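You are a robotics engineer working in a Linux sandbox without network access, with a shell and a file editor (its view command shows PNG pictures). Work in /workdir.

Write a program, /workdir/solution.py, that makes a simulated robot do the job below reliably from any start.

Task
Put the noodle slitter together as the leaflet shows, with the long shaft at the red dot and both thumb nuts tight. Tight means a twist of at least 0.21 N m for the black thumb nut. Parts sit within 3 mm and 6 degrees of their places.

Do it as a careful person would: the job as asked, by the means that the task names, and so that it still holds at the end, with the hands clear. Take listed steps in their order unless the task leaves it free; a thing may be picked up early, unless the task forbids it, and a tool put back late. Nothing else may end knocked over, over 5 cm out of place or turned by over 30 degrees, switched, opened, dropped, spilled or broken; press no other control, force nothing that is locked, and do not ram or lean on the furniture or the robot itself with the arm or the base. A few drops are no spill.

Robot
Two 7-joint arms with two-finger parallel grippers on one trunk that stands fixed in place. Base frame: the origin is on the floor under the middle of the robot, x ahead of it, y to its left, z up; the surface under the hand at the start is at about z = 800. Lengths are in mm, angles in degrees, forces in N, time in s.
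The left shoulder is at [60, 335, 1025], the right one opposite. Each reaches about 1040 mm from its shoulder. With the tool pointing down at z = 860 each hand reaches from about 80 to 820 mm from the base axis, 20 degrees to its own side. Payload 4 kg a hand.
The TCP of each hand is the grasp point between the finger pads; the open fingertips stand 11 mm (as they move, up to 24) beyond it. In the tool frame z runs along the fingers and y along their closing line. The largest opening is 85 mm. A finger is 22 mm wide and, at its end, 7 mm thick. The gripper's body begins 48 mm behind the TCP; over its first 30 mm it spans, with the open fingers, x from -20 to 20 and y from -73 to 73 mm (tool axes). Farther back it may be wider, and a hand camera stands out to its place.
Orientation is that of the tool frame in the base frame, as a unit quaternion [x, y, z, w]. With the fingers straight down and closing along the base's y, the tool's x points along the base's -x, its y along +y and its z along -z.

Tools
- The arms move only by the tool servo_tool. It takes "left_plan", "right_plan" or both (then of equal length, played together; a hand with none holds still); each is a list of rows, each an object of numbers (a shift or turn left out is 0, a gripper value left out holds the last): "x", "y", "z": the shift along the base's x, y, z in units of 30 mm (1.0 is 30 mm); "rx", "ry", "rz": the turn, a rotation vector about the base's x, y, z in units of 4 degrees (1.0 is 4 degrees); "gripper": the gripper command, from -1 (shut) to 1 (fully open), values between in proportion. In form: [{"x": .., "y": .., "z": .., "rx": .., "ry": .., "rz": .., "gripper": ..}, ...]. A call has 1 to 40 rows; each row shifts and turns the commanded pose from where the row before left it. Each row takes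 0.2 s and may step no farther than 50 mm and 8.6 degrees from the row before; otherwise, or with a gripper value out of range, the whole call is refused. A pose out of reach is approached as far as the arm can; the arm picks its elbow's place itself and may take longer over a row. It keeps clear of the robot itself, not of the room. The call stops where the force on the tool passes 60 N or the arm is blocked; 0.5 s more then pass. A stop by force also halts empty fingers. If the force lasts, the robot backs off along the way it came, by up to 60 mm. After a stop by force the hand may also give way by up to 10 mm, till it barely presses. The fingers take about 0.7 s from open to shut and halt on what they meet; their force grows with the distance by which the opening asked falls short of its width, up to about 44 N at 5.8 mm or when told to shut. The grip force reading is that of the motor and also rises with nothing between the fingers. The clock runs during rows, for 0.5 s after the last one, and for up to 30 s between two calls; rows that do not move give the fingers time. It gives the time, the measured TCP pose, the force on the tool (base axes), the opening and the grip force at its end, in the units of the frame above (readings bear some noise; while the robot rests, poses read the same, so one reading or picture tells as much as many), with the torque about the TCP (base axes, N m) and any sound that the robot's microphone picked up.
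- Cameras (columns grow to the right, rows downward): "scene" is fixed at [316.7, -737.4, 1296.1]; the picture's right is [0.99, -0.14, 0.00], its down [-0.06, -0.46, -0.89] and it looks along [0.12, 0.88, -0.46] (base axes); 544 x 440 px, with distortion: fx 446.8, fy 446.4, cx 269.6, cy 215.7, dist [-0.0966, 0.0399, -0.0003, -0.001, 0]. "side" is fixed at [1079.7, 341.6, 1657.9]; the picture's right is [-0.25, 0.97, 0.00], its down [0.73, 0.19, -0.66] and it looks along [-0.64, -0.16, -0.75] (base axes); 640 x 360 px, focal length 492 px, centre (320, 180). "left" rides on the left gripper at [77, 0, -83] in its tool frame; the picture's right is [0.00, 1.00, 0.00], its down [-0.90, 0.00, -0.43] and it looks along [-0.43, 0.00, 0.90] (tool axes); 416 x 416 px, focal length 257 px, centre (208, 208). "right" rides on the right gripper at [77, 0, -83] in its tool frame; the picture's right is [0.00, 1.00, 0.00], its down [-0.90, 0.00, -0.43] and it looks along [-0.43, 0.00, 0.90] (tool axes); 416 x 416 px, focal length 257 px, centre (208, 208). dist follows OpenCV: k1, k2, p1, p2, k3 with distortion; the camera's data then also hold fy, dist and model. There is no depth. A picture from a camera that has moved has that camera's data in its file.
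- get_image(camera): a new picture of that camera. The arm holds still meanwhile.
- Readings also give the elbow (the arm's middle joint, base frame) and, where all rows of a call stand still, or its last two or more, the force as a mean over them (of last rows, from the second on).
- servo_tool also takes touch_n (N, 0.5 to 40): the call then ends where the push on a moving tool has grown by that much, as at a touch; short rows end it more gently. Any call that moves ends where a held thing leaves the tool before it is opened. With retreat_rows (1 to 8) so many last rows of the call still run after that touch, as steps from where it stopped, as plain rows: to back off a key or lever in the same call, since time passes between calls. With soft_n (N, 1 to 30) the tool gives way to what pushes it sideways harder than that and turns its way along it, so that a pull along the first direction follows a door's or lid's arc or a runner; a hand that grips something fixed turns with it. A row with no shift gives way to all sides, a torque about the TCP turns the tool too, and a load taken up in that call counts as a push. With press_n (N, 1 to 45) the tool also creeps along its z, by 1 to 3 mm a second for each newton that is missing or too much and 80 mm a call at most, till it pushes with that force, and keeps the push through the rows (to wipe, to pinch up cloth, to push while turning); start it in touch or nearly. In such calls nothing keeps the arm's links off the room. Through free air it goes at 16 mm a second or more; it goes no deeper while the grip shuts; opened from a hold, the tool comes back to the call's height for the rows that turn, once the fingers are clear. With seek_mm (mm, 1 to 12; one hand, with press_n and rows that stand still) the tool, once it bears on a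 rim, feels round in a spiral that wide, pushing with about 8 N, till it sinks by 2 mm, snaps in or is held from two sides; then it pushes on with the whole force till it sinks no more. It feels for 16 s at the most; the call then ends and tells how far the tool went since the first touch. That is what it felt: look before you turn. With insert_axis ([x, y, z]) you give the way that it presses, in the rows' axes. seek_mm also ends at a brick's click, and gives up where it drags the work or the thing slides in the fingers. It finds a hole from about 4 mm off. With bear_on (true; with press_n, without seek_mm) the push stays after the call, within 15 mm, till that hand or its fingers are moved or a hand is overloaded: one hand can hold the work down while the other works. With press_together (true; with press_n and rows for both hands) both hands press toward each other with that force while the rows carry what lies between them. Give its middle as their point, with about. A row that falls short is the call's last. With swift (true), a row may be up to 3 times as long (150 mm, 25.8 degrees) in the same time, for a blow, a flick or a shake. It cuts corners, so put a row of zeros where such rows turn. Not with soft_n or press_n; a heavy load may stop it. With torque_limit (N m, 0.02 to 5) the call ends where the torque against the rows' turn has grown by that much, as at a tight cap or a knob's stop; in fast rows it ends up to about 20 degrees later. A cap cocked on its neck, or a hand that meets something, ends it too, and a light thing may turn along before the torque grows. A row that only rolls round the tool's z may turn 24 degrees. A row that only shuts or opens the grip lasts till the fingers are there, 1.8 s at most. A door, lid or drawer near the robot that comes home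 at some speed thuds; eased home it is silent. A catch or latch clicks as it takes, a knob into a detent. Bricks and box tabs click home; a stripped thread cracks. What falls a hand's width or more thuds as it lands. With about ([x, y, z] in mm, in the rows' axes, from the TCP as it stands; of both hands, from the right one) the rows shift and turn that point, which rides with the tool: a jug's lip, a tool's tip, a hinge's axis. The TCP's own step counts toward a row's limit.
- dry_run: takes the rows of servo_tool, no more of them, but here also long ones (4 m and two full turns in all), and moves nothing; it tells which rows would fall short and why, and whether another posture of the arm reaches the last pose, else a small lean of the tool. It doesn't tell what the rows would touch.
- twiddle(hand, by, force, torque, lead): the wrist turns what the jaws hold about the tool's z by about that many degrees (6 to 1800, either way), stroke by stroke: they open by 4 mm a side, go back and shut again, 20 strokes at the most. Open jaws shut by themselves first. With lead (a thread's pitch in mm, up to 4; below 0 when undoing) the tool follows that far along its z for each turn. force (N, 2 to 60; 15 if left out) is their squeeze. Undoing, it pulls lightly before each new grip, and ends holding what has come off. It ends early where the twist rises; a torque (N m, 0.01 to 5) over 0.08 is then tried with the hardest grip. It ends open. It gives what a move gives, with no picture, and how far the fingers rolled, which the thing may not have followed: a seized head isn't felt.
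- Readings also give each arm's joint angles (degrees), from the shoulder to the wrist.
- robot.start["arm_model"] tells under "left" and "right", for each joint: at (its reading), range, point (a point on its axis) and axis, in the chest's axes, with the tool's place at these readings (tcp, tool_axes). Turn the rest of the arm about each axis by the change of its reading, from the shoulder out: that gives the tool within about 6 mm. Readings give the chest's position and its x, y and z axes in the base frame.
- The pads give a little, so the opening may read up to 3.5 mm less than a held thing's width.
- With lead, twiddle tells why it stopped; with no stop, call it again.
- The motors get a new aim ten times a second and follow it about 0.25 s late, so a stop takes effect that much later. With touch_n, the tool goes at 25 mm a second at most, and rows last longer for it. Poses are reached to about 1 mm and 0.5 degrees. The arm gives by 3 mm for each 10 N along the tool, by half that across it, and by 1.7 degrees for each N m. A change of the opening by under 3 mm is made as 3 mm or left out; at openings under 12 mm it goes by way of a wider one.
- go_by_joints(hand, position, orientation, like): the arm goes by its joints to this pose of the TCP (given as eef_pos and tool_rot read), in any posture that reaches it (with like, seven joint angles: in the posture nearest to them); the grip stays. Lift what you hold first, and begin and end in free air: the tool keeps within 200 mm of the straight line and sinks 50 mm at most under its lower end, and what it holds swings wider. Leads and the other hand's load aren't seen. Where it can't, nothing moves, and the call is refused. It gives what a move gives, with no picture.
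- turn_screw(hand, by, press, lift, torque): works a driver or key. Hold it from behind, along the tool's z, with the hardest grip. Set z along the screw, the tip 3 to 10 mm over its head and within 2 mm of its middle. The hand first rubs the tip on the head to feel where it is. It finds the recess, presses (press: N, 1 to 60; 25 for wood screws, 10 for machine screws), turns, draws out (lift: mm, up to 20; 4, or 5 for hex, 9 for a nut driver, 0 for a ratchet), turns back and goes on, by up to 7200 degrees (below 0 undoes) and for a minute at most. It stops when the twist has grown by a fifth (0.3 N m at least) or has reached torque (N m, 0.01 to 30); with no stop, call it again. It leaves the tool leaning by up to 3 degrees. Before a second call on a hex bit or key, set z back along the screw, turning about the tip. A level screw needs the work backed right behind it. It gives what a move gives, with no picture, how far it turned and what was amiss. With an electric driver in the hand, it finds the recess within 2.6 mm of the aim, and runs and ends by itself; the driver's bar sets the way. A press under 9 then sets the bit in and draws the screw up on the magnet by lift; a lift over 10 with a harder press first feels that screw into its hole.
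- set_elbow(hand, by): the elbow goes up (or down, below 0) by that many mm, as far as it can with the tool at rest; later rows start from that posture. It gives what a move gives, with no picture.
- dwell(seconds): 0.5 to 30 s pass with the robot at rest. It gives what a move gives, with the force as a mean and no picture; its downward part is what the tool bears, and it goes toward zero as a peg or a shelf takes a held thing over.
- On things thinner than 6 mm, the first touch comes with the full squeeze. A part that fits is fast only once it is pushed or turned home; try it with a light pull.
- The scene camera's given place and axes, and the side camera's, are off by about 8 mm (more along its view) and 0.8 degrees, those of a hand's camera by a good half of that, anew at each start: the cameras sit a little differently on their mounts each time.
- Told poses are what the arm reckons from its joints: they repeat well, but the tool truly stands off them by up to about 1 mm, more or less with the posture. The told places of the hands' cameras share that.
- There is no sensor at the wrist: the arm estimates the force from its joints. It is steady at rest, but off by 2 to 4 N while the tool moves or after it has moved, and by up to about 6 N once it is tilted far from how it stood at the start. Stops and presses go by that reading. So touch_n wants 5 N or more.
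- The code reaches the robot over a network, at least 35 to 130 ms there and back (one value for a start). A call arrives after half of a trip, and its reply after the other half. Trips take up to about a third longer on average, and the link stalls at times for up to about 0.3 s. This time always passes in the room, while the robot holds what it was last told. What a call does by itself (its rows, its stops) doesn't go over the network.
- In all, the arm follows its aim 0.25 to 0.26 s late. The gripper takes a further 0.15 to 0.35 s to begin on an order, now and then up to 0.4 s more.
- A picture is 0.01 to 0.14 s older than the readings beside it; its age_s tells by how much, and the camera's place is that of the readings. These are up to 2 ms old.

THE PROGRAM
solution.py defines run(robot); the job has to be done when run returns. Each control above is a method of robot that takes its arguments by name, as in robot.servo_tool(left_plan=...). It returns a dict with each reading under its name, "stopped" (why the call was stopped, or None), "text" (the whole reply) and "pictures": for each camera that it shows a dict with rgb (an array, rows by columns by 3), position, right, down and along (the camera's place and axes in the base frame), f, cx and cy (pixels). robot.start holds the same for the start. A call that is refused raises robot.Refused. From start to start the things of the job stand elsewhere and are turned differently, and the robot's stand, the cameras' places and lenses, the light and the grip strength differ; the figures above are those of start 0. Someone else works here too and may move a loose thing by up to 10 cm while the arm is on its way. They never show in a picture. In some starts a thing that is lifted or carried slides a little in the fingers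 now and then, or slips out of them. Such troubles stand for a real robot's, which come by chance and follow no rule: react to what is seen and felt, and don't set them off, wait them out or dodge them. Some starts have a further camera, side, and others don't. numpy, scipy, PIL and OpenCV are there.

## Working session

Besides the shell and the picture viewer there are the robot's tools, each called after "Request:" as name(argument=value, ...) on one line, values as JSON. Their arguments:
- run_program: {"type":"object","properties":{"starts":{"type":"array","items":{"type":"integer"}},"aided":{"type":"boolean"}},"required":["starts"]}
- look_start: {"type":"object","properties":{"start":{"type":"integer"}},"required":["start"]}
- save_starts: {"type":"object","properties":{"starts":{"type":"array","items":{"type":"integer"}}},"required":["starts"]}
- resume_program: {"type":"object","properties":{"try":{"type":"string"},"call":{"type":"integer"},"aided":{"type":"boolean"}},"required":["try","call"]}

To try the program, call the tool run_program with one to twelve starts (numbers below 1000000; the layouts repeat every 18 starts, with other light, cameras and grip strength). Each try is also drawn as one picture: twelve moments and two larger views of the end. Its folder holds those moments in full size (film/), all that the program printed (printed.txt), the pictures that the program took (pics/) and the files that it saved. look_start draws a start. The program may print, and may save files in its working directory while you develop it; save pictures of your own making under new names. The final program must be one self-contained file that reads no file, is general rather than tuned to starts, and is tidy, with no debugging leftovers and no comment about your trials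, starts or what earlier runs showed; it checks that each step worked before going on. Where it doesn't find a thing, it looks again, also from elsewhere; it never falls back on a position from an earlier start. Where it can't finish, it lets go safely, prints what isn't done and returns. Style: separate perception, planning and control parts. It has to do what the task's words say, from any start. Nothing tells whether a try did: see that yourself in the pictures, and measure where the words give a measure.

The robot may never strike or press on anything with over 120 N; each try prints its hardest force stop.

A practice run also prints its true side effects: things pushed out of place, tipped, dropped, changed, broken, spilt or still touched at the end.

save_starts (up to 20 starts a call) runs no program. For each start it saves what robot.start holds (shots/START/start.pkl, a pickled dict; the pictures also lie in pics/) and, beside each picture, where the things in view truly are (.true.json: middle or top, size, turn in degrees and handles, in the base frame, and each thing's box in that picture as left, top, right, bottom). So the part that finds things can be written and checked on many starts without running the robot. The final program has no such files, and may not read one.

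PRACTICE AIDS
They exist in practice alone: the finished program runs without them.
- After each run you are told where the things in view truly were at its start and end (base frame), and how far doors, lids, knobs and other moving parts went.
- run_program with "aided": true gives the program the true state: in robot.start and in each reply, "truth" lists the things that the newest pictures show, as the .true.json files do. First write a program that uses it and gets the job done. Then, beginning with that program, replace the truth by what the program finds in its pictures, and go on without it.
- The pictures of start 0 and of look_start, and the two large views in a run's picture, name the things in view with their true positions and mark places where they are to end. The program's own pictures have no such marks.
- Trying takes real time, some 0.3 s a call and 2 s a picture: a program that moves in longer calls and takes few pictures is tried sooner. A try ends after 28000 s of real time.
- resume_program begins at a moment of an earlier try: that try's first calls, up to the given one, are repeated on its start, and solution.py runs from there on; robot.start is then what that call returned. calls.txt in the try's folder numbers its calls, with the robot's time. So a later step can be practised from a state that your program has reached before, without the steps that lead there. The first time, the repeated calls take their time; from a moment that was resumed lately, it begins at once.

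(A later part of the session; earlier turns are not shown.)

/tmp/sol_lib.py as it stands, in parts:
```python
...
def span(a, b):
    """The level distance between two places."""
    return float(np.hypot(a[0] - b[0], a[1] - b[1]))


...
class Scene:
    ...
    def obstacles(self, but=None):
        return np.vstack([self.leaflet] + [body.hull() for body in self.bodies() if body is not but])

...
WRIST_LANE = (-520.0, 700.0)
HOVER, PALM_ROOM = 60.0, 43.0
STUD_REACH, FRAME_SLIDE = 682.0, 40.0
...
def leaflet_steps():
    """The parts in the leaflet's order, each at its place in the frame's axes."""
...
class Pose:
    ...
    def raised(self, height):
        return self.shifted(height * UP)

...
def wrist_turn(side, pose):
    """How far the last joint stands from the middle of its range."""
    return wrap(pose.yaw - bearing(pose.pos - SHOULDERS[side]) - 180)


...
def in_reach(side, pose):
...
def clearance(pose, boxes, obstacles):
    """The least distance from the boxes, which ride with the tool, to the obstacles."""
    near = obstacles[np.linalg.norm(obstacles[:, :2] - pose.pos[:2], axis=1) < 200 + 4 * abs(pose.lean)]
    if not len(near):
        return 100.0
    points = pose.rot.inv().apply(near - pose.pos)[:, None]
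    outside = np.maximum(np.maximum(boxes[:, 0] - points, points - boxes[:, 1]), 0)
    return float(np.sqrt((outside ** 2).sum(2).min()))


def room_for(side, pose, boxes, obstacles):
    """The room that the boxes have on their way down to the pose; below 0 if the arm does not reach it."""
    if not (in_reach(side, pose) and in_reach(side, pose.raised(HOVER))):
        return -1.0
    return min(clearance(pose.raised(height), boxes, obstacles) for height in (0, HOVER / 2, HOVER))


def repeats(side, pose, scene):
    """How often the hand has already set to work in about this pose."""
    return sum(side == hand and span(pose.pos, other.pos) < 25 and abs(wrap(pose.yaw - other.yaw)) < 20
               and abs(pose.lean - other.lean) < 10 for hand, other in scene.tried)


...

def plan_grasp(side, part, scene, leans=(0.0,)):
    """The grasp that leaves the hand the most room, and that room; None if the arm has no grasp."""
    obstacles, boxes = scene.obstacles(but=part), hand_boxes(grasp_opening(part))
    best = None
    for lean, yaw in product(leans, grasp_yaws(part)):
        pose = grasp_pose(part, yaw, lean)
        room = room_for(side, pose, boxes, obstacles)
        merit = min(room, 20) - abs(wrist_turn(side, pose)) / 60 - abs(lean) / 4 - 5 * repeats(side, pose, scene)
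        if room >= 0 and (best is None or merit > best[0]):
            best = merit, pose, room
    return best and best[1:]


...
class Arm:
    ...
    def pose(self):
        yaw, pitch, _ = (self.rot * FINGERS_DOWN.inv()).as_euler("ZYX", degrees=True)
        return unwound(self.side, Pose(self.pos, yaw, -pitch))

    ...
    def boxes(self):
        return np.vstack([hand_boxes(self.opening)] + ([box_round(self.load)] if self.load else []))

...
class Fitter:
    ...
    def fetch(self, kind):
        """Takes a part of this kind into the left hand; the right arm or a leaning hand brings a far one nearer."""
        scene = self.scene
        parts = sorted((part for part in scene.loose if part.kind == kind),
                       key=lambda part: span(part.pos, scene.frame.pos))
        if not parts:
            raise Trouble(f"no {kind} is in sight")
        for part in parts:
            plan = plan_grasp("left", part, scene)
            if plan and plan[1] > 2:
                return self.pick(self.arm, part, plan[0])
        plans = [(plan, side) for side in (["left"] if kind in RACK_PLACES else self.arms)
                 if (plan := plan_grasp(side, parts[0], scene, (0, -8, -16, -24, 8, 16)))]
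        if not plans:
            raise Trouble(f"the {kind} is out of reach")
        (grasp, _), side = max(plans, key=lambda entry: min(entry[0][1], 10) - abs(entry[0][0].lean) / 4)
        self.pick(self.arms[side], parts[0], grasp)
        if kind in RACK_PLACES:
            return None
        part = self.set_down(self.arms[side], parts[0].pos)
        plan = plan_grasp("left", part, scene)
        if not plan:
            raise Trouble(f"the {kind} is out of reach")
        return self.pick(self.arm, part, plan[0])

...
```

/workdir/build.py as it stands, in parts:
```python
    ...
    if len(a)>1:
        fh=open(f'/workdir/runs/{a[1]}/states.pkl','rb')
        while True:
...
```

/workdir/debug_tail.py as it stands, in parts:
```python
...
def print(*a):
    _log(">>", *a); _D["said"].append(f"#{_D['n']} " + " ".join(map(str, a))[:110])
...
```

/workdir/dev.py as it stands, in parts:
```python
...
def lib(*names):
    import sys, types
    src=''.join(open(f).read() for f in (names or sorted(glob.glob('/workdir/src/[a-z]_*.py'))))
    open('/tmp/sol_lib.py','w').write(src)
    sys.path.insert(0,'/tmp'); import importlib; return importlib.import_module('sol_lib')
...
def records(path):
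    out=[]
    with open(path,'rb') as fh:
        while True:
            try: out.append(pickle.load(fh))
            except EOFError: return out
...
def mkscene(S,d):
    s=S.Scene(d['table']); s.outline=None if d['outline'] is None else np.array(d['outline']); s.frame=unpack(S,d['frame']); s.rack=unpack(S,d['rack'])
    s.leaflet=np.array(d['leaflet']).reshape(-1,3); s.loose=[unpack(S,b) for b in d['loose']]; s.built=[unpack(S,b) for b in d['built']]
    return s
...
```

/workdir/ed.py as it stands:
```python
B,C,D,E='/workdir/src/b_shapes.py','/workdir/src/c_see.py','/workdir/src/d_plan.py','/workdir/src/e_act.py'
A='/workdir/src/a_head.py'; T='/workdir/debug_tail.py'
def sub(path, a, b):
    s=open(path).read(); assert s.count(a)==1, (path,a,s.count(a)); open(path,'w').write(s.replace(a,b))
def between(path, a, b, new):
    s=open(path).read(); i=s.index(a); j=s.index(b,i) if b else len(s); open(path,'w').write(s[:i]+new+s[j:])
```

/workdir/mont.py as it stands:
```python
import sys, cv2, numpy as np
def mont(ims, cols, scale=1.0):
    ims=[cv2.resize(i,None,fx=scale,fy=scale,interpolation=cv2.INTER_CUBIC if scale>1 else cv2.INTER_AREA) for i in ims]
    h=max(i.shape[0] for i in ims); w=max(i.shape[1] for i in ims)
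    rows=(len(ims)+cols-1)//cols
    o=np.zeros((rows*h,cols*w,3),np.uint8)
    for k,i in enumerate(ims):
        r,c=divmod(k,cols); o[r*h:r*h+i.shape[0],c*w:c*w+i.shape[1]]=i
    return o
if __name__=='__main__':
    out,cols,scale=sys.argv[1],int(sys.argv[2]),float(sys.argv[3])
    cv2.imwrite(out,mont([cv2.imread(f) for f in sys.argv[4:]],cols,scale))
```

```bash
cd /workdir && sed -n 1,420p src/c_see.py
```

```text
# ======================================================================================
# Perception
# ======================================================================================

def evenly_sharp(rgb):
    """The picture with its grain smoothed and its blur undone, so that edges look alike in all cameras."""
    fine, coarse = (cv2.GaussianBlur(np.asarray(rgb, np.float32), (0, 0), sigma) for sigma in (0.6, 2.0))
    slopes = [cv2.dilate(np.hypot(*np.gradient(image.mean(2))), np.ones((3, 3), np.uint8)) for image in (fine, coarse)]
    crests = slopes[1] > np.percentile(slopes[1], 98.5)
    gain = np.median(slopes[0][crests] / slopes[1][crests]) ** 2 if crests.any() else 9.0
    blur = np.clip(3.64 / max(gain - 1, 1.0) - 0.55, 0, 1.5)
    return np.maximum(fine + np.float32(1.2 * blur) * (fine - cv2.GaussianBlur(fine, (0, 0), 1.0)), 0)


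class View:
    """A hand camera's picture, placed with the correction `mount` (shift, then turn, in camera axes).

    `hand` holds the corners of the convex pieces that ride with the tool and hide the room."""

    def __init__(self, picture, mount, tool_pos, hand):
        self.rgb = evenly_sharp(picture["rgb"])
        self.tone = np.log(self.rgb + 40)
        self.focal = picture["f"]
        self.centre = np.array([picture["cx"], picture["cy"]]) - 0.5
        self.told_eye = np.array(picture["position"], float)
        self.told_axes = Rotation.from_matrix(
            np.column_stack([picture[name] for name in ("right", "down", "along")])).as_matrix()
        self.tool_rot = Rotation.from_matrix(self.told_axes @ CAMERA_AXES.T)
        self.tool_pos, self.hand = np.array(tool_pos, float), hand
        self.remount(mount)

    def remount(self, mount):
        self.eye = self.told_eye + self.told_axes @ mount[:3]
        self.axes = self.told_axes @ Rotation.from_rotvec(mount[3:]).as_matrix()
        self.maps = {}

    def project(self, points):
        local = (points - self.eye) @ self.axes
        return local[..., :2] / np.maximum(local[..., 2:], 1.0) * self.focal + self.centre

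    def ray(self, pixels):
        flat = (np.asarray(pixels, float) - self.centre) / self.focal
        return np.concatenate([flat, np.ones_like(flat[..., :1])], -1) @ self.axes.T

    @property
    def clear(self):
        """1 where the picture shows the room, 0 on the hand and at the border."""
        if "clear" not in self.maps:
            hidden = self.shadow([self.tool_pos + self.tool_rot.apply(piece) for piece in self.hand])
            hidden[[0, -1]] = hidden[:, [0, -1]] = 1
            self.maps["clear"] = 1 - cv2.dilate(hidden, np.ones((7, 7), np.uint8))
        return self.maps["clear"]

    def shadow(self, pieces):
        """1 where the picture would show these convex pieces, 0 elsewhere."""
        mask = np.zeros(self.rgb.shape[:2], np.float32)
        for piece in pieces:
            cv2.fillConvexPoly(mask, cv2.convexHull(self.project(piece).round().astype(np.int32)), 1)
        return mask

    @property
    def colours(self):
        """Per pixel, from 0 to 1: how blue, red, yellow and dark it is beside the white table."""
        if "colours" not in self.maps:
            pixels = self.rgb[self.clear > 0][::7]
            grey = pixels[np.ptp(pixels, axis=1) < 0.3 * pixels.max(1)]
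            grey = grey if len(grey) > 100 else pixels
            white = np.median(grey[grey.sum(1) >= np.median(grey.sum(1))], axis=0)
            r, g, b = np.moveaxis(self.rgb / white, 2, 0)
            level = np.maximum(np.maximum(r, g), b) + 0.08
            self.maps["colours"] = np.dstack([
                ramp((b - r) / level, 0.15, 0.35),
                ramp((r - g) / level, 0.2, 0.35) * ramp((g - b) / level, 0.25, 0.12),
                ramp((g - b) / level, 0.1, 0.2) * ramp((r - g) / level, -0.05, 0.02),
                ramp(level, 0.65, 0.45) * ramp(np.abs(r - b) / level, 0.25, 0.15)]).astype(np.float32)
        return self.maps["colours"]

    @property
    def streaks(self):
        """Per pixel, from 0 to 1: how sharply the tone changes there, as it does all over a polished rod."""
        if "streaks" not in self.maps:
            slope = sum(cv2.Sobel(self.tone.mean(2), cv2.CV_32F, dx, 1 - dx, scale=1 / 8) ** 2 for dx in (1, 0))
            self.maps["streaks"] = cv2.GaussianBlur(slope / (slope + 0.06 ** 2), (0, 0), 0.8)
        return self.maps["streaks"]

    def without(self, pieces):
        """The same view, with these convex pieces left out of what it shows."""
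        ahead = [piece[(piece - self.eye) @ self.axes[:, 2] > 30] for piece in pieces]
        view = copy(self)
        view.hand = self.hand + [self.tool_rot.inv().apply(piece - self.tool_pos) for piece in ahead if len(piece) > 2]
        view.maps = {"colours": self.colours}
        return view

    def sample(self, image, pixels):
        pixels = np.asarray(pixels, np.float32)
        grid = pixels if pixels.ndim == 3 else pixels[None]
        values = cv2.remap(image, grid[..., 0], grid[..., 1], cv2.INTER_LINEAR, borderMode=cv2.BORDER_CONSTANT)
        return values if pixels.ndim == 3 else values[0]


BLUE, RED, YELLOW, DARK = range(4)


def ramp(value, start, end):
    return np.clip((value - start) / (end - start), 0, 1)


# ---- Fitting shapes to the edges in pictures ------------------------------------------

def visible_edges(body, view, others):
    """The body's edge points that the view shows, their pixels, and the normals in the picture."""
    points, directions = body.edges(view.eye)
    pixels = view.project(points)
    shown = (view.sample(view.clear, pixels) > 0.99) & ((points - view.eye) @ view.axes[:, 2] > 20)
    for other in others:
        if other is not body and shown.any() and span(other.pos, body.pos) < 300:
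            shown &= ~other.hides(points, view.eye, -0.2 if span(other.pos, body.pos) < 100 else 1.0)
    along = view.project(points + 0.1 * directions) - pixels
    along /= np.linalg.norm(along, axis=1, keepdims=True) + 1e-12
    return points[shown], pixels[shown], np.c_[-along[:, 1], along[:, 0]][shown]


def nearest_edges(view, pixels, normals, reach):
    """For each pixel the offset along its normal to the likeliest edge, and how plain that edge is."""
    offsets = np.arange(-2 * reach - 1.5, 2 * reach + 1.6, 0.5)
    line = pixels[:, None] + offsets[None, :, None] * normals[:, None]
    aside = np.c_[normals[:, 1], -normals[:, 0]][:, None]
    profile = sum(view.sample(view.tone, line + shift * aside) for shift in (-0.8, 0, 0.8)) / 3
    slope = np.linalg.norm(profile[:, 2:] - profile[:, :-2], axis=2)
    slope *= view.sample(view.clear, line)[:, 1:-1] > 0.99
    before, middle, after = slope[:, :-2], slope[:, 1:-1], slope[:, 2:]
    plain = middle ** 2 / (middle ** 2 + 0.07 ** 2)
    merit = ((middle >= before) & (middle > after)) * plain * middle ** 0.3
    merit = merit * np.exp(-0.5 * (offsets[2:-2] / reach) ** 2)
    rows, best = np.arange(len(pixels)), merit.argmax(1)
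    a, b, c = before[rows, best], middle[rows, best], after[rows, best]
    offset = offsets[2:-2][best] + 0.25 * np.clip((a - c) / np.minimum(a - 2 * b + c, -1e-6), -1, 1)
    return offset, plain[rows, best] * (merit[rows, best] > 0)


def edge_equations(body, view, others, reach):
    """Offsets to the seen edges, their weights, and their slopes by the body's pose and the camera's mount."""
    points, pixels, normals = visible_edges(body, view, others)
    if len(points) < 8:
        return None
    offset, plain = nearest_edges(view, pixels, normals, reach)
    local = (points - view.eye) @ view.axes
    slope = np.c_[normals, -(normals * local[:, :2]).sum(1) / local[:, 2]] * view.focal / local[:, 2:]
    in_room = slope @ view.axes.T
    by_pose = np.c_[in_room, np.cross(points - body.top, in_room)]
    by_mount = np.c_[-slope, np.cross(slope, local)]
    return offset, plain / (1 + (offset / (0.6 * reach)) ** 2), by_pose, by_mount


def shift_body(body, step):
    pivot, turn = body.top, Rotation.from_rotvec(step[3:])
    body.pos, body.rot = pivot + step[:3] + turn.apply(body.pos - pivot), turn * body.rot


def fit(body, views, leeway, others=(), yaw=0.0, reaches=(4, 3, 2, 1.5, 1, 1)):
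    """Moves the body onto its edges and tells how well they match.

    `leeway` holds the expected errors: along, then about the x, y and z axes turned by `yaw`."""
    scale = np.kron(np.eye(2), turned(yaw).as_matrix()) * np.r_[leeway[:3], np.radians(leeway[3:])]
    moved = np.zeros(6)
    for reach in reaches:
        normal, pull = np.eye(6), -moved
        for view in views:
            equations = edge_equations(body, view, others, reach)
            if equations:
                offset, weight, slopes = equations[0], equations[1], equations[2] @ scale
                normal += slopes.T @ (slopes * weight[:, None])
                pull = pull + slopes.T @ (offset * weight)
        step = np.linalg.solve(normal, pull)
        moved += step
        shift_body(body, scale @ step)
    return match(body, views, others)


def match(body, views, others=()):
    """The share of the body's visible edges that the pictures bear out."""
    marks = []
    for view in views:
        _, pixels, normals = visible_edges(body, view, others)
        if len(pixels) >= 8:
            offset, plain = nearest_edges(view, pixels, normals, 1.0)
            marks.append(plain * np.exp(-0.5 * (offset / 0.8) ** 2))
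    return float(np.concatenate(marks).mean()) if marks else 0.0


ON_TABLE = (10, 10, 0, 0, 0, 10)
IN_RACK = (0.5, 0.5, 0.3, 0.05, 0.05, 2)


# ---- Searching a level plane for shapes -----------------------------------------------

def onto_level(points, eye, z):
    """Where the lines from the eye through the points meet the level plane at height z."""
    sight = points - eye
    return eye + sight * ((z - eye[2]) / sight[..., 2:])


class Plan:
    """Several views merged on the level plane at height z, as seen from above."""

    def __init__(self, views, low, high, z, cell):
        self.low, self.cell, self.z = np.array(low[:2], float), cell, z
        xs, ys = np.meshgrid(np.arange(low[0], high[0], cell), np.arange(low[1], high[1], cell))
        grid = np.dstack([xs, ys, np.full(xs.shape, z)])
        self.edges = np.zeros(xs.shape + (2,), np.float32)
        self.colours = np.zeros(xs.shape + (4,), np.float32)
        total = np.zeros(xs.shape, np.float32)
        for view in views:
            pixels = view.project(grid)
            sight = grid - view.eye
            steep = -sight[..., 2] / np.linalg.norm(sight, axis=2)
            clear = cv2.erode(view.sample(view.clear, pixels), np.ones((3, 3), np.uint8)) > 0.99
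            weight = (clear * (sight @ view.axes[:, 2] > 20) * (steep > 0.55) * steep ** 6).astype(np.float32)
            tone = view.sample(view.tone, pixels)
            gx, gy = (cv2.Sobel(tone, cv2.CV_32F, dx, 1 - dx, scale=1 / 8) for dx in (1, 0))
            xx, yy, xy = (gx * gx).sum(2), (gy * gy).sum(2), (gx * gy).sum(2)
            self.edges += np.dstack([xx - yy, 2 * xy]) * (weight / (xx + yy + 0.04 ** 2))[..., None]
            self.colours += view.sample(view.colours, pixels) * weight[..., None]
            total += weight
        self.seen = total > 0
        self.edges /= total[..., None] + 1e-6
        self.colours /= total[..., None] + 1e-6

    def places(self, cells):
        return self.low + self.cell * np.asarray(cells, float)

    def keep_to(self, outline, margin=0.0):
        """Leaves what lies outside the convex outline, or within the margin of it, out of all searches."""
        inside, corners = np.zeros(self.seen.shape, np.uint8), ((outline - self.low) / self.cell).round().astype(np.int32)
        cv2.fillConvexPoly(inside, corners, 1)
        cv2.polylines(inside, [corners], True, 0, 1 + int(2 * margin / self.cell))
        self.seen &= inside > 0
        return self

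    def offsets(self, radius):
        steps = np.arange(-int(radius / self.cell + 2), int(radius / self.cell + 2) + 1) * self.cell
        return np.meshgrid(steps, steps)

    def mean(self, colour, mask):
        kernel = mask.astype(np.float32) / mask.sum()
        return cv2.filter2D(self.colours[..., colour], -1, kernel, borderType=cv2.BORDER_CONSTANT)

    def band(self, colour, inner, outer):
        """Everywhere, the share of the colour between two radii."""
        radius = np.hypot(*self.offsets(outer))
        return self.mean(colour, (radius >= inner) & (radius <= outer))

    def outline(self, curves, yaw=0.0):
        """Everywhere, how well edges run along these curves, turned by yaw."""
        points, directions = (turned(yaw).apply(np.vstack(part)) for part in zip(*curves))
        size = len(self.offsets(np.abs(points[:, :2]).max())[0])
        cells = (points[:, :2] / self.cell).round().astype(int) + size // 2
        double = 2 * np.arctan2(directions[:, 1], directions[:, 0])
        score = 0
        for layer, values in enumerate((-np.cos(double), -np.sin(double))):
            kernel = np.zeros((size, size), np.float32)
            np.add.at(kernel, (cells[:, 1], cells[:, 0]), values / len(values))
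            score = score + cv2.filter2D(self.edges[..., layer], -1, kernel, borderType=cv2.BORDER_CONSTANT)
        return score

    def likeness(self, body, eye):
        """Everywhere, how well edges run as the body's would from this eye, were its middle seen there."""
        points, directions = body.edges(eye, 1.0)
        ends = [points, points + 0.1 * directions, body.middle[None]]
        flat, ahead, middle = (onto_level(end, eye, self.z) for end in ends)
        return self.outline([(flat - middle, ahead - flat)])

    def peaks(self, score, least, apart=25.0):
        """Places and values of the score's peaks, best first."""
        score, found = score * self.seen, []
        while len(found) < 20 and score.max() > least:
            row, column = np.unravel_index(score.argmax(), score.shape)
            found.append((np.r_[self.places([column, row]), self.z], float(score.max())))
            cv2.circle(score, (int(column), int(row)), int(apart / self.cell), 0, -1)
        return found


def disc_score(plan, kind):
    """Everywhere, from 0 to 1: how much it looks like the top of a round part of this kind."""
    radius = WIDTH[kind] / 2
    if kind == "ring":
        rim, bore = (plan.outline([circle(0, 0, 0, r, 0.5)]) for r in (radius, 6.6))
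        return 0.8 * rim + 0.4 * bore - sum(plan.band(colour, 9, 18) for colour in (BLUE, RED, YELLOW))
    colour, inner = {"spacer": (BLUE, 8), "gear": (RED, 8), "bush": (YELLOW, 7), "nut": (DARK, 0)}[kind]
    inside = plan.band(colour, inner, min(radius - 1, 18))
    return inside - 1.5 * plan.band(colour, radius + 4, radius + 8)


def find_discs(plan, kind, least=0.45):
    return [(Body(kind, place - HEIGHT[kind] * UP), score)
            for place, score in plan.peaks(disc_score(plan, kind), least)]


def find_oblong(plan, kind):
    """The likeliest poses of the frame, the plate or the rack, up to half a turn."""
    curves = [curve for piece in SHAPES[kind] for curve in piece.edges(UP * 1e3, 1.0)
              if np.allclose(curve[0][:, 2], HEIGHT[kind], atol=1)]
    best, best_yaw = np.full(plan.seen.shape, -1, np.float32), np.zeros(plan.seen.shape)
    xs, ys = plan.offsets(115)
    for yaw in np.arange(0, 180, 3.0):
        score = plan.outline(curves, yaw)
        if kind != "plate":
            along, across = (np.abs(xs * np.cos(a) + ys * np.sin(a)) for a in np.radians([yaw, yaw + 90]))
            colour, length, breadth = (DARK, 36, 15) if kind == "frame" else (YELLOW, 85, 30)
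            beyond = np.maximum(along - length, across - breadth)
            contrast = plan.mean(colour, beyond < -1) - plan.mean(colour, (beyond > 8) & (beyond < 20))
            score = 0.7 * score + 0.4 * contrast
        best_yaw[score > best] = yaw
        best = np.maximum(best, score)
    found = []
    for place, score in plan.peaks(best, 0.3, 60)[:4]:
        column, row = ((place[:2] - plan.low) / plan.cell).round().astype(int)
        found.append((Body(kind, place - HEIGHT[kind] * UP, turned(best_yaw[row, column])), score))
    return found


def colour_at(views, point, colour):
    """How strongly the views show the colour at a point."""
    pixels = [(view, view.project(point[None])) for view in views]
    values = [view.sample(view.colours, pixel)[0, colour] for view, pixel in pixels
              if view.sample(view.clear, pixel)[0] > 0.99]
    return float(np.mean(values)) if values else 0.0


def find_table(views, table):
    """The outline of the table top, as far as it lies in the work space."""
    plan = Plan(views, WORK_LOW, WORK_HIGH, table, 4.0)
    white = (plan.seen & (plan.colours.sum(2) < 0.25)).astype(np.uint8)
    white = cv2.morphologyEx(white, cv2.MORPH_OPEN, np.ones((7, 7), np.uint8))
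    outlines = cv2.findContours(white, cv2.RETR_EXTERNAL, cv2.CHAIN_APPROX_SIMPLE)[0]
    if not outlines:
        raise Trouble("the table is not in view")
    return plan.places(cv2.convexHull(max(outlines, key=cv2.contourArea))[:, 0])


def textured_points(views):
    """Places of the features that two views agree on."""
    sift, matcher = cv2.SIFT_create(contrastThreshold=0.02), cv2.BFMatcher()
    features = [sift.detectAndCompute(view.rgb.mean(2).astype(np.uint8), view.clear.astype(np.uint8))
                for view in views]
    features = [(view, *found) for view, found in zip(views, features) if len(found[0]) > 2]
    places = [np.zeros((0, 3))]
    for k, (one, keys_one, looks_one) in enumerate(features):
        for other, keys_other, looks_other in features[:k]:
            pairs = [a for a, b in matcher.knnMatch(looks_one, looks_other, k=2) if a.distance < 0.8 * b.distance]
            if not pairs:
                continue
            a = one.ray([keys_one[pair.queryIdx].pt for pair in pairs])
            b = other.ray([keys_other[pair.trainIdx].pt for pair in pairs])
            normal, base = np.cross(a, b), other.eye - one.eye
            size = np.linalg.norm(normal, axis=1) + 1e-9
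            depth = (np.cross(base, b) * normal).sum(1) / size ** 2
            good = (np.abs(normal @ base) / size < 2) & (size > 0.15) & (depth > 80) & (depth < 700)
            places.append(one.eye + depth[good, None] * a[good])
    return np.vstack(places)


def find_leaflet(views, table):
    """Points that cover the leaflet on its sloping stand, or None."""
    points = textured_points(views)
    points = points[points[:, 2] > table + 10]
    if len(points) < 20:
        return None
    trios = points[np.random.default_rng(0).integers(len(points), size=(600, 3))]
    normals = np.cross(trios[:, 1] - trios[:, 0], trios[:, 2] - trios[:, 0])
    normals /= np.linalg.norm(normals, axis=1, keepdims=True) + 1e-9
    on_plane = np.abs(np.einsum("tk,tpk->tp", normals, points[None] - trios[:, :1])) < 3
    on_plane &= ((np.abs(normals[:, 2]) > 0.2) & (np.abs(normals[:, 2]) < 0.8))[:, None]
    points = points[on_plane[on_plane.sum(1).argmax()]]
    if len(points) < 20:
        return None
    middle = points.mean(0)
    normal = np.linalg.svd(points - middle, full_matrices=False)[2][2]
    across = np.cross(UP, normal) / np.hypot(normal[0], normal[1])
    slope = np.cross(normal, across)
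    sideways = (points - middle) @ across
    near = sideways[np.abs(sideways - np.median(sideways)) < LEAFLET_SIZE[0] * 0.8]
    foot = middle + across * np.percentile(near, [2, 98]).mean() + slope * (table - middle[2]) / slope[2]
    return np.array([foot + across * a + slope * np.sign(slope[2]) * b
                     for a in np.linspace(-0.5, 0.5, 30) * LEAFLET_SIZE[0]
                     for b in np.linspace(0, 1, 22) * LEAFLET_SIZE[1]])


# ---- Calibrating a hand camera --------------------------------------------------------

MOUNT_LEEWAY = np.r_[5.0, 5.0, 9.0, np.radians([0.6, 0.6, 0.6])]
WORK_LOW, WORK_HIGH = (150, -520), (920, 820)


def rough_mount(views, table):
    """A first estimate of the camera's mount, from the coloured parts that several views show."""
    places, sightings = [], []
    for view in views:
        view.remount(np.zeros(6))
        plan = Plan([view], view.eye - 330, view.eye + 330, table + DISC_HEIGHT, 1.5)
        for kind in ("spacer", "gear"):
            for body, _ in find_discs(plan, kind, 0.55):
                index = next((k for k, place in enumerate(places) if span(place, body.pos) < 30), len(places))
                if index == len(places):
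                    places.append(body.top)
                sightings.append((view, index, view.project(body.top)))

    def errors(values):
        for view in views:
            view.remount(values[:6] * MOUNT_LEEWAY)
        points = np.c_[values[7:].reshape(-1, 2), np.full(len(places), table + DISC_HEIGHT + 10 * values[6])]
        return np.concatenate([values[:7]] + [view.project(points[k]) - pixel for view, k, pixel in sightings])

    start = np.r_[np.zeros(7), np.ravel([place[:2] for place in places])]
    values = least_squares(errors, start, loss="soft_l1").x
    errors(values)
    return values[:6] * MOUNT_LEEWAY, table + 10 * values[6]


def refine_mount(mount, views, bodies, rise):
```

```bash
cd /workdir && sed -n 420,810p src/c_see.py
```

```text
def refine_mount(mount, views, bodies, rise):
    """Fits the mount and the bodies on the table to all views, the table being `rise` higher than thought."""
    scale = np.r_[MOUNT_LEEWAY, np.tile([10, 10, 0.2], len(bodies))]
    tall = [body for body in bodies if body.kind in ("frame", "rack")]
    for reach in (2, 1.5, 1, 1, 1):
        normal, pull = np.diag(1 / scale ** 2), -np.r_[mount, np.zeros(3 * len(bodies))] / scale ** 2
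        for k, body in enumerate(bodies):
            columns = np.r_[0:6, 6 + 3 * k:9 + 3 * k]
            for view in views:
                equations = edge_equations(body, view, tall, reach)
                if equations:
                    offset, weight, by_pose, by_mount = equations
                    slopes = np.c_[by_mount, by_pose[:, [0, 1, 5]]]
                    normal[np.ix_(columns, columns)] += slopes.T @ (slopes * weight[:, None])
                    pull[columns] += slopes.T @ ((offset - rise * by_pose[:, 2]) * weight)
        step = np.linalg.solve(normal, pull)
        mount = mount + step[:6]
        for view in views:
            view.remount(mount)
        for body, (x, y, yaw) in zip(bodies, step[6:].reshape(-1, 3)):
            shift_body(body, np.array([x, y, rise, 0, 0, yaw]))
        rise = 0.0
    return mount


# ---- Fallen parts ---------------------------------------------------------------------

COLOURS = {"spacer": [BLUE], "gear": [RED], "bush": [YELLOW, DARK], "nut": [DARK]}
RESTING_TILTS = {"ring": (0, 90), "spacer": (0, 90), "gear": (0, 90), "bush": (0, 66, 90, 180), "nut": (0, 37, 90, 180),
                 "plate": (0,), "short shaft": (0, 90), "long shaft": (0, 90), "crank": (11, 151)}
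LEANING_TILTS = {"ring": range(0, 91, 15), "spacer": range(0, 91, 15), "gear": range(0, 91, 15),
                 "bush": range(0, 181, 22), "nut": range(0, 181, 22), "plate": (0, 8, 16), "crank": (0, 25),
                 "short shaft": (30, 50, 65, 75, 83, 90), "long shaft": (30, 50, 65, 75, 83, 90)}


def fallen_turns(kind, tilts):
    """Attitudes with these tilts toward all sides, close enough together for a search."""
    step = 15 if kind in DISCS else 5
    counts = [max(1, round(360 * np.sin(np.radians(tilt)) / step)) if kind in (*DISCS, *TIPS) else 360 // step
              for tilt in tilts]
    angles = [(0, tilt, yaw) for tilt, count in zip(tilts, counts) for yaw in np.arange(count) * 360 / count]
    if kind == "crank":
        angles += [(roll, 0, yaw) for roll in (90, -90) for yaw in range(0, 360, step)]
    return Rotation.from_euler("xyz", angles, degrees=True)


def about_middle(kind, middle, rot):
    return Body(kind, middle - rot.apply((0, 0, HEIGHT[kind] / 2)), rot)


def reversed_end(body):
    return about_middle(body.kind, body.middle, body.rot * Rotation.from_euler("x", np.pi))


def stray_candidates(kind, turns, heights, views, near, table):
    """For each attitude the place near this one at which the part fits all views best; the best ones first."""
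    radius, steps = 55 + HEIGHT[kind] / 4, np.arange(-1, 1, 0.025)
    plans = [Plan([view], near - radius - 90, near + radius + 90, table + 12, 1.25) for view in views]
    for plan in plans:
        plan.edges = cv2.GaussianBlur(plan.edges, (0, 0), 1.0)
    tints = [0.4 * sum(plan.band(colour, 0, WIDTH[kind] / 2) for colour in COLOURS.get(kind, [])[:1]) for plan in plans]
    shifts = np.stack(np.meshgrid(radius * steps, radius * steps, heights), -1).reshape(len(steps), -1, 3)
    found = []
    for rot in turns:
        body = about_middle(kind, np.r_[near[:2], 0], rot)
        body.pos[2] += table - body.hull()[:, 2].min()
        middles, score = body.middle + shifts, -0.001 * shifts[..., 2]
        for view, plan, tint in zip(views, plans, tints):
            cells = (onto_level(middles, view.eye, plan.z)[..., :2] - plan.low) / plan.cell
            score = score + view.sample(plan.likeness(body, view.eye) + tint, cells) / len(views)
        best = np.unravel_index(score.argmax(), score.shape)
        found.append((score[best], about_middle(kind, middles[best], rot)))
    return [body for _, body in sorted(found, key=lambda pair: -pair[0])]


def colour_match(body, views):
    """How well the body's outline agrees with the patch of its colour, from 0 to 1."""
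    both = either = 1e-6
    for view in views:
        shadow, patch = view.shadow(body.pieces()), view.colours[..., COLOURS[body.kind]].sum(2).clip(0, 1)
        window = cv2.dilate(shadow, np.ones((15, 15), np.uint8)) * view.clear
        both += (np.minimum(shadow, patch) * window).sum()
        either += (np.maximum(shadow, patch) * window).sum()
    return float(both / either)


def streak_match(shaft, views):
    """How much streakier than its surroundings the shaft's round part is, and its foot than its other end."""
    length, axis = HEIGHT[shaft.kind], shaft.rot.apply(UP)
    along, across = np.meshgrid(np.arange(-7, length + 7.1, 2.0), np.arange(-10.5, 10.6, 1.0))
    beyond, aside = np.maximum(-along, along - length), np.abs(across)
    weights = (beyond < 0) * (aside < 6) * np.where(along > 108, 0.5, 1.0) - ((beyond > 2) | (aside > 7))
    ends = (beyond < -2) * (beyond > -20) * (aside < 4) * np.sign(length / 2 - along)
    strip = 0
    for view in views:
        side = np.cross(axis, shaft.middle - view.eye)
        pixels = view.project(shaft.pos + along[..., None] * axis + across[..., None] * side / np.linalg.norm(side))
        strip = strip + view.sample(view.clear, pixels) * (view.sample(view.streaks, pixels) - 0.35) / len(views)
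    return tuple(2.5 * float((strip * mask).sum() / np.abs(mask).sum()) for mask in (weights, ends))


def fit_streaks(shaft, views, leeway):
    """Moves a shaft onto the band of its reflections, its smooth square end first; tells how well it matches."""
    scale = np.diag(leeway)[:, np.flatnonzero(leeway)] * 0.7

    def moved(values):
        step = scale @ values
        return about_middle(shaft.kind, shaft.middle + step[:3], Rotation.from_rotvec(step[3:], degrees=True) * shaft.rot)

    simplex = np.vstack([np.full(scale.shape[1], -0.5), np.eye(scale.shape[1])])
    best = moved(minimize(lambda values: -streak_match(moved(values), views)[0], simplex[0], method="Nelder-Mead",
                          options={"initial_simplex": simplex, "xatol": 0.1, "fatol": 1e-3}).x)
    score, foot_first = streak_match(best, views)
    if shaft.kind == "long shaft" and foot_first < 0:
        best = reversed_end(best)
    shaft.pos, shaft.rot = best.pos, best.rot
    return score


def fit_stray(part, views, bare, leeway, others):
    """Moves a fallen part to where the views show it, and tells how well they match; `bare` leave out other parts."""
    if part.kind in TIPS and part.tilt > 1:
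        return fit_streaks(part, bare, leeway)
    if part.kind == "gear":
        find_turn(part, views[0], others)
    score = fit(part, views, leeway, others)
    return (score + colour_match(part, bare)) / 2 if part.kind in COLOURS else score


# ---- The scene ------------------------------------------------------------------------

TURNS = {"gear": np.arange(-TOOTH_PITCH / 2, TOOTH_PITCH / 2, 2.0), "crank": np.arange(-60, 61, 3.0)}
LEAST_MATCH, FRAME_MATCH = 0.3, 0.42
EXPECTED_MATCH, SURE_MATCH = 0.38, 0.54
STRAY_MATCH, PLAIN_MATCH = 0.4, 0.64


class Scene:
    """What is known of the table and the things on it."""

    def __init__(self, table):
        self.table = table
        self.outline = self.frame = self.rack = None
        self.leaflet = np.zeros((0, 3))
        self.background = 0.0
        self.frame_yaws = []
        self.loose = []
        self.built = []
        self.tried = []

    def on_frame(self, part):
        return part.out_of(self.frame.pos, self.frame.rot)

    def bodies(self):
        return [body for body in (self.frame, self.rack) if body] + self.loose + list(map(self.on_frame, self.built))

    def obstacles(self, but=None):
        return np.vstack([self.leaflet] + [body.hull() for body in self.bodies() if body is not but])

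    def taken(self, place, margin):
        """Whether a known thing stands within the margin of this place."""
        return bool((np.linalg.norm(self.obstacles()[:, :2] - place[:2], axis=1) < margin).any())

    def take_stock(self, views):
        """Finds all things anew."""
        if self.outline is None:
            self.outline = find_table(views, self.table)
        plans = {kind: Plan(views, WORK_LOW, WORK_HIGH, self.table + HEIGHT[kind], 2.0).keep_to(self.outline)
                 for kind in ("ring", "nut", "rack")}
        plans.update(dict.fromkeys(("frame", "plate", "spacer", "gear"), plans["ring"]), bush=plans["nut"])
        self.loose = []
        self.frame = self.find_ended(views, plans["frame"], "frame", RED_DOT, self.frame)
        if not self.frame:
            raise Trouble("the frame is not in sight")
        self.steady_frame()
        self.rack = self.find_ended(views, plans["rack"], "rack", KNOB_IN_RACK, self.rack)
        built = [part.kind for part in self.built]
        if self.rack:
            racked = [Body(kind, np.array(place)).out_of(self.rack.pos, self.rack.rot)
                      for kind, place in RACK_PLACES.items() if kind not in built]
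            self.loose = [part for part in racked if fit(part, views, IN_RACK, racked + [self.rack]) > LEAST_MATCH]
        if "plate" not in built:
            self.add_best(views, find_oblong(plans["plate"], "plate"), 1)
        for kind in DISCS:
            self.add_best(views, find_discs(plans[kind], kind), COUNT[kind] - built.count(kind))

    def add_best(self, views, candidates, count):
        known = self.bodies()
        for body, _ in candidates:
            body.pos[2] = self.table
        rated = [(score + fit(body, views, ON_TABLE, known), body) for body, score in candidates
                 if not self.taken(body.pos, 9) and score > 0.45]
        rated.sort(key=lambda pair: -pair[0])
        self.loose += [body for rating, body in rated[:count] if rating > 0.9]

    def find_ended(self, views, plan, kind, red_mark, before):
        """The frame or the rack, turned the way that it was before, or else the way that its red mark shows."""
        candidates = [(before.copy(), 0.45)] if before else []
        for body, score in find_oblong(plan, kind):
            ways = [Body(kind, np.r_[body.pos[:2], self.table], turned(body.yaw + turn)) for turn in (0, 180)]
            candidates.append((max(ways, key=lambda way: colour_at(views, way.at(red_mark), RED)
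                                   + bool(before and abs(wrap(way.yaw - before.yaw)) < 60)), score))
        rated = [(0.78, before)] + [(score + fit(body, views, ON_TABLE), body) for body, score in candidates]
        return max(rated, key=lambda pair: pair[0])[1]

    def steady_frame(self):
        """Gives the frame the median of its last measured yaws, as far as they agree with the newest."""
        yaw = self.frame.yaw
        self.frame_yaws = [old for old in self.frame_yaws[-8:] if abs(wrap(old - yaw)) < 1.5] + [yaw]
        self.frame.rot = turned(yaw + np.median(wrap(np.array(self.frame_yaws) - yaw)))

    def refit_frame(self, view, in_front):
        """Fits the frame to a close view, past a thing in front; tells whether it is still about where it was."""
        before = self.frame.copy()
        if fit(self.frame, [view], ON_TABLE, self.bodies() + [in_front]) < FRAME_MATCH:
            self.frame = before
            return False
        self.steady_frame()
        return True

    def trim_frame(self, view, in_front):
        """Like refit_frame, for a view that shows too little of the frame to tell its yaw."""
        others = self.bodies() + [in_front]
        return fit(self.frame, [view], (1, 1, 0, 0, 0, 0), others, reaches=(1.5, 1.5, 1, 1)) > LEAST_MATCH

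    def find_built(self, place, view, least):
        """The part that the view shows at or above this place on the frame, in the frame's axes, or None."""
        others = self.bodies()
        if place.kind in TIPS:
            shaft = self.on_frame(place)
            tip_match = find_tip(TIPS[place.kind], shaft.top, view, 2.5)[1]
            return place if min(tip_match, fit(shaft, [view], (1, 1, 1, 1, 1, 0), others)) > 0.8 * least else None
        rated = []
        heights = {"nut": (0, 6, 12), "plate": (0, 9, 18, 27)}.get(place.kind, (0, 12))
        for height in heights:
            part = self.on_frame(Body(place.kind, place.pos + height * UP, place.rot))
            if part.kind in TURNS:
                find_turn(part, view, others)
            score = fit(part, [view], (1, 1, 2, 1, 1, 5), others)
            seen = part.into(self.frame.pos, self.frame.rot)
            if score > least and span(seen.pos, place.pos) < 4 and -5 < seen.pos[2] - place.pos[2] < heights[-1] + 4:
                rated.append((score + 0.15 * (height == 0), seen))
        return max(rated, key=lambda pair: pair[0])[1] if rated else None

    def lacking(self):
        """The kinds of which fewer parts are known than the leaflet needs."""
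        known = [part.kind for part in self.loose + self.built]
        return [kind for kind, count in COUNT.items() for _ in range(count - known.count(kind))]

    def clutter(self, views):
        """A plan of the table, and on it how much the views show that belongs to none of the known things."""
        known = [piece for body in self.bodies() for piece in body.pieces()] + [self.leaflet]
        plan = Plan([view.without(known) for view in views], WORK_LOW, WORK_HIGH, self.table + 6, 2.0)
        inside = cv2.erode(plan.keep_to(self.outline, 10).seen.astype(np.uint8), np.ones((3, 3), np.uint8))
        return plan, cv2.GaussianBlur((np.linalg.norm(plan.edges, axis=2) + plan.colours.max(2)) * inside, (0, 0), 5)

    def note_background(self, views):
        self.background = cv2.dilate(self.clutter(views)[1], np.ones((5, 5), np.uint8))

    def unexplained(self, views):
        """Places at which something unknown has come to lie, the plainest first."""
        plan, clutter = self.clutter(views)
        return [place for place, _ in plan.peaks(clutter - self.background, 0.1, 70)]

    def find_stray(self, kind, views, near):
        """How well a part of this kind matches close to `near`, lying on the table or on other things, and that part."""
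        others = self.bodies()
        bare = [view.without([piece for body in self.loose for piece in body.pieces()]) for view in views]
        searches = [(RESTING_TILTS[kind], [0.0], (3, 3, 0, 0, 0, 5), 0.08)]
        if self.taken(near, 60 + HEIGHT[kind] / 2):
            searches.append((LEANING_TILTS[kind], np.arange(0, 30, 3.0), (3, 3, 3, 5, 5, 5), 0.0))
        rated = [(0.0, None)]
        for tilts, heights, leeway, bonus in searches:
            found = stray_candidates(kind, fallen_turns(kind, tilts), heights, bare, near, self.table)
            kinds_of_rest = list({round(body.tilt): body for body in reversed(found)}.values())
            for body in dict.fromkeys(found[:8] + kinds_of_rest):
                score = fit_stray(body, views, bare, leeway, others)
                if self.has_room(body) and (bonus or self.props(body)):
                    rated.append((score + bonus, body))
            if max(score for score, _ in rated) > PLAIN_MATCH:
                break
        self.rated = rated
        return max(rated, key=lambda pair: pair[0])

    def has_room(self, part):
        """Whether the part keeps out of the table and of the known things."""
        hull = part.hull()
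        return hull[:, 2].min() > self.table - 3 and not any(other.holds(hull).mean() > 0.1 for other in self.bodies())

    def props(self, part):
        """Whether a known thing is close enough to the part to hold it up."""
        return KDTree(self.obstacles()).query(part.hull())[0].min() < 8

    def in_rack(self, part):
        return part.kind in RACK_PLACES and part.hull()[:, 2].min() > self.table + 4

    def rack_hangs(self, view, height, held):
        """Whether the view shows the rack lifted by about this height rather than on the table."""
        others = [body for body in self.bodies() if body is not self.rack] + [held]
        standing, hanging = (fit(Body("rack", self.rack.pos + z * UP, self.rack.rot), [view], (2, 2, 1, 1, 1, 2), others)
                             for z in (0, height))
        return hanging > standing + 0.05

    def refit_loose(self, part, view):
        """Fits a loose part to a close view; tells whether it is still about where it was."""
        others = self.bodies()
        if part.kind in DISCS:
            plan = Plan([view], part.pos - 70, part.pos + 70, part.top[2], 0.8)
            near = [body for body, _ in find_discs(plan, part.kind, 0.35) if span(body.pos, part.pos) < 20]
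            if not near:
                return False
            part.pos = np.r_[near[0].pos[:2], self.table]
            if part.kind == "gear":
                find_turn(part, view, others)
        elif self.in_rack(part):
            placed = [(body, body.into(self.rack.pos, self.rack.rot)) for body in self.loose if self.in_rack(body)]
            if fit(self.rack, [view], ON_TABLE, others) < LEAST_MATCH:
                return False
            for body, place in placed:
                moved = place.out_of(self.rack.pos, self.rack.rot)
                body.pos, body.rot = moved.pos, moved.rot
            return fit(part, [view], IN_RACK, others, reaches=(2, 1.5, 1, 1)) > LEAST_MATCH
        return fit(part, [view], ON_TABLE, others) > LEAST_MATCH


def find_load(held, view, yaw):
    """How a thing sits in fingers that close across `yaw`; `held` is how it was taken up."""
    spin = 3.0 if held.kind in ("gear", "crank") else 0.0

    def fitted(rise, leeway, reaches):
        body = Body(held.kind, held.pos + rise * UP, held.rot)
        if body.kind == "gear":
            find_turn(body, view, [])
        return fit(body, [view], leeway, yaw=yaw, reaches=reaches + (3, 2, 1.5, 1, 1)), body

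    firm_match, firm = fitted(0, (0, 0.5, 0.1 * (held.kind == "gear"), 0, 0, spin), (4,))
    rises = (0, 2, 4, -2, -4) if held.kind == "gear" else (0,)
    slid_match, slid = max((fitted(rise, (0.3, 0.5, 2.0, 0.2, 2.0, spin), () if rise else (8, 6, 4)) for rise in rises),
                           key=lambda pair: pair[0])
    if max(firm_match, slid_match) < LEAST_MATCH:
        raise Trouble(f"the {held.kind} does not sit well in the fingers")
    moved = not -1.8 < slid.pos[2] - firm.pos[2] < 3.0 or slid.tilt > firm.tilt + 5
    return slid if moved and slid_match > firm_match + 0.1 else firm


def find_tip(kind, near, view, within):
    """The top of a shaft or stud, looked for within a distance of `near`, and how well it matches."""
    plan = Plan([view], near - within - 12, near + within + 12, near[2], 0.4)
    rows, columns = np.indices(plan.seen.shape)
    plan.seen &= np.linalg.norm(plan.places(np.dstack([columns, rows])) - near[:2], axis=2) < within
    candidates = []
    for yaw in np.arange(0, 90, 6.0) if kind == "square tip" else [0.0]:
        points, directions = Body(kind, near, turned(yaw)).edges(view.eye, 0.4)
        flat = onto_level(points, view.eye, near[2]) - near
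        level = np.abs(directions[:, 2]) < 0.5
        score = plan.outline([(flat[level], directions[level])])
        candidates += [(value, Body(kind, place, turned(yaw))) for place, value in plan.peaks(score, 0.02, 2.0)[:3]]
    tips = [tip for _, tip in sorted(candidates, key=lambda pair: -pair[0])[:5]]
    rated = [(fit(tip, [view], (1, 1, 0, 0, 0, 5), reaches=(1.2, 1, 1)), tip) for tip in tips]
    score, tip = max(rated, key=lambda pair: pair[0], default=(0.0, None))
    if tip and kind == "square tip":
        tip.rot = turned(square_yaw(tip.pos, 3.6, view))
        score = fit(tip, [view], (1, 1, 0, 0, 0, 1), reaches=(1, 1))
    return tip, score


def square_yaw(middle, radius, view):
    """The turn of a level square, from the way that edges run within the radius of its middle."""
    xs, ys = np.meshgrid(*[np.arange(-radius - 1, radius + 1.1, 0.25)] * 2)
    patch = view.sample(view.tone, view.project(middle + np.dstack([xs, ys, 0 * xs]))).sum(2)
    gy, gx = np.gradient(patch)
    slope = (gx + 1j * gy)[np.hypot(xs, ys) < radius]
    return float(np.degrees(np.angle((slope ** 4 / (np.abs(slope) + 1e-9)).sum())) / 4)


def find_turn(body, view, others):
    """Turns a gear or the crank about its axis till it matches the picture best."""
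    start, others = body.rot, [other for other in others if other is not body]

    def rating(turn):
        return fit(Body(body.kind, body.pos, start * turned(turn)), [view], (1, 1, 0, 0, 0, 1), others,
                   reaches=(2, 1.5, 1))

    body.rot = start * turned(max(TURNS[body.kind], key=rating))
```

```bash
cd /workdir && python3 - <<'EOF'
from ed import *
sub(D,'''    """The least distance from the boxes, which ride with the tool, to the obstacles."""''',
'''    """The least distance from the boxes, which ride with the tool, to the obstacles; below 0 where they overlap."""''')
sub(D,'''    outside = np.maximum(np.maximum(boxes[:, 0] - points, points - boxes[:, 1]), 0)
    return float(np.sqrt((outside ** 2).sum(2).min()))''',
'''    gaps = np.maximum(boxes[:, 0] - points, points - boxes[:, 1])
    return float((np.linalg.norm(np.maximum(gaps, 0), axis=2) + np.minimum(gaps.max(2), 0)).min())''')
sub(D,'''    """The room that the boxes have on their way down to the pose; below 0 if the arm does not reach it."""
    if not (in_reach(side, pose) and in_reach(side, pose.raised(HOVER))):
        return -1.0''','''    """The room that the boxes have on their way down to the pose; none at all if the arm does not reach it."""
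    if not (in_reach(side, pose) and in_reach(side, pose.raised(HOVER))):
        return -np.inf''')
sub(D,'''        merit = min(room, 20) - abs(wrist_turn(side, pose)) / 60 - abs(lean) / 4 - 5 * repeats(side, pose, scene)
        if room >= 0 and (best is None or merit > best[0]):''',
'''        merit = grasp_merit(pose, room) - abs(wrist_turn(side, pose)) / 60 - 5 * repeats(side, pose, scene)
        if room > -BOX_MARGIN and (best is None or merit > best[0]):''')
sub(D,'''def plan_grasp(side, part, scene, leans=(0.0,)):''','''def grasp_merit(pose, room):
    """Rates a grasp by its room, of which the first millimetres count most, and by how upright it is."""
    return min(room, 15) + 2 * min(room, 4) - abs(pose.lean) / 4


def plan_grasp(side, part, scene, leans=(0.0,)):''')
sub(D,"HOVER, PALM_ROOM = 60.0, 43.0","HOVER, PALM_ROOM, BOX_MARGIN = 60.0, 43.0, 6.0")
sub(E,"(0, -8, -16, -24, 8, 16)","range(-24, 25, 8)")
sub(E,"max(plans, key=lambda entry: min(entry[0][1], 10) - abs(entry[0][0].lean) / 4)","max(plans, key=lambda entry: grasp_merit(*entry[0]))")
EOF
cat > t28.py <<'EOF'
from dev import *
import re,os
S=lib()
seen={}
for d in sorted(glob.glob('runs/02[1-6]_start*'),reverse=True):
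    k=int(re.search(r'start(\d+)',d).group(1))
    if k%18 in seen or not os.path.exists(d+'/states.pkl'): continue
    R=records(d+'/states.pkl')
    if R[0][1]['built']: continue
    seen[k%18]=d
    sc=mkscene(S,R[0][1]); steps=S.leaflet_steps()
    out=[]
    for place in steps:
        kind=place.kind
        parts=sorted((p for p in sc.loose if p.kind==kind),key=lambda p:S.span(p.pos,sc.frame.pos))
        for p in parts:
            g=S.plan_grasp('left',p,sc)
            if g and g[1]>2:
                if g[1]<8: out.append(f'{kind} room {g[1]:.0f}')
                break
        else:
            p=parts[0]
            plans=[(pl,side) for side in (['left'] if kind in S.RACK_PLACES else ('right','left')) if (pl:=S.plan_grasp(side,p,sc,range(-24,25,8)))]
            (g,room),side=max(plans,key=lambda e:S.grasp_merit(*e[0]))
            if side=='left' or g.lean or room<10: out.append(f'{kind} {side} lean {g.lean} room {room:.0f}')
        sc.loose.remove(p); sc.built.append(place)
    print(k%18,d,out)
EOF
python3 t28.py | sort -n
```

```text
0 runs/023_start54 []
1 runs/023_start55 ['nut right lean 16 room 16']
2 runs/023_start56 ['nut left lean 8 room 25']
3 runs/023_start57 []
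4 runs/023_start58 []
5 runs/026_start59 ['ring left lean 24 room 5', 'nut left lean 8 room 5']
6 runs/026_start60 []
7 runs/026_start61 []
8 runs/026_start62 []
9 runs/026_start63 []
10 runs/026_start64 ['nut left lean 24 room 17']
11 runs/026_start65 []
12 runs/026_start66 []
13 runs/026_start67 []
15 runs/026_start69 ['spacer right lean 16 room 7']
16 runs/023_start52 []
17 runs/023_start53 ['gear right lean -8 room 27']
```

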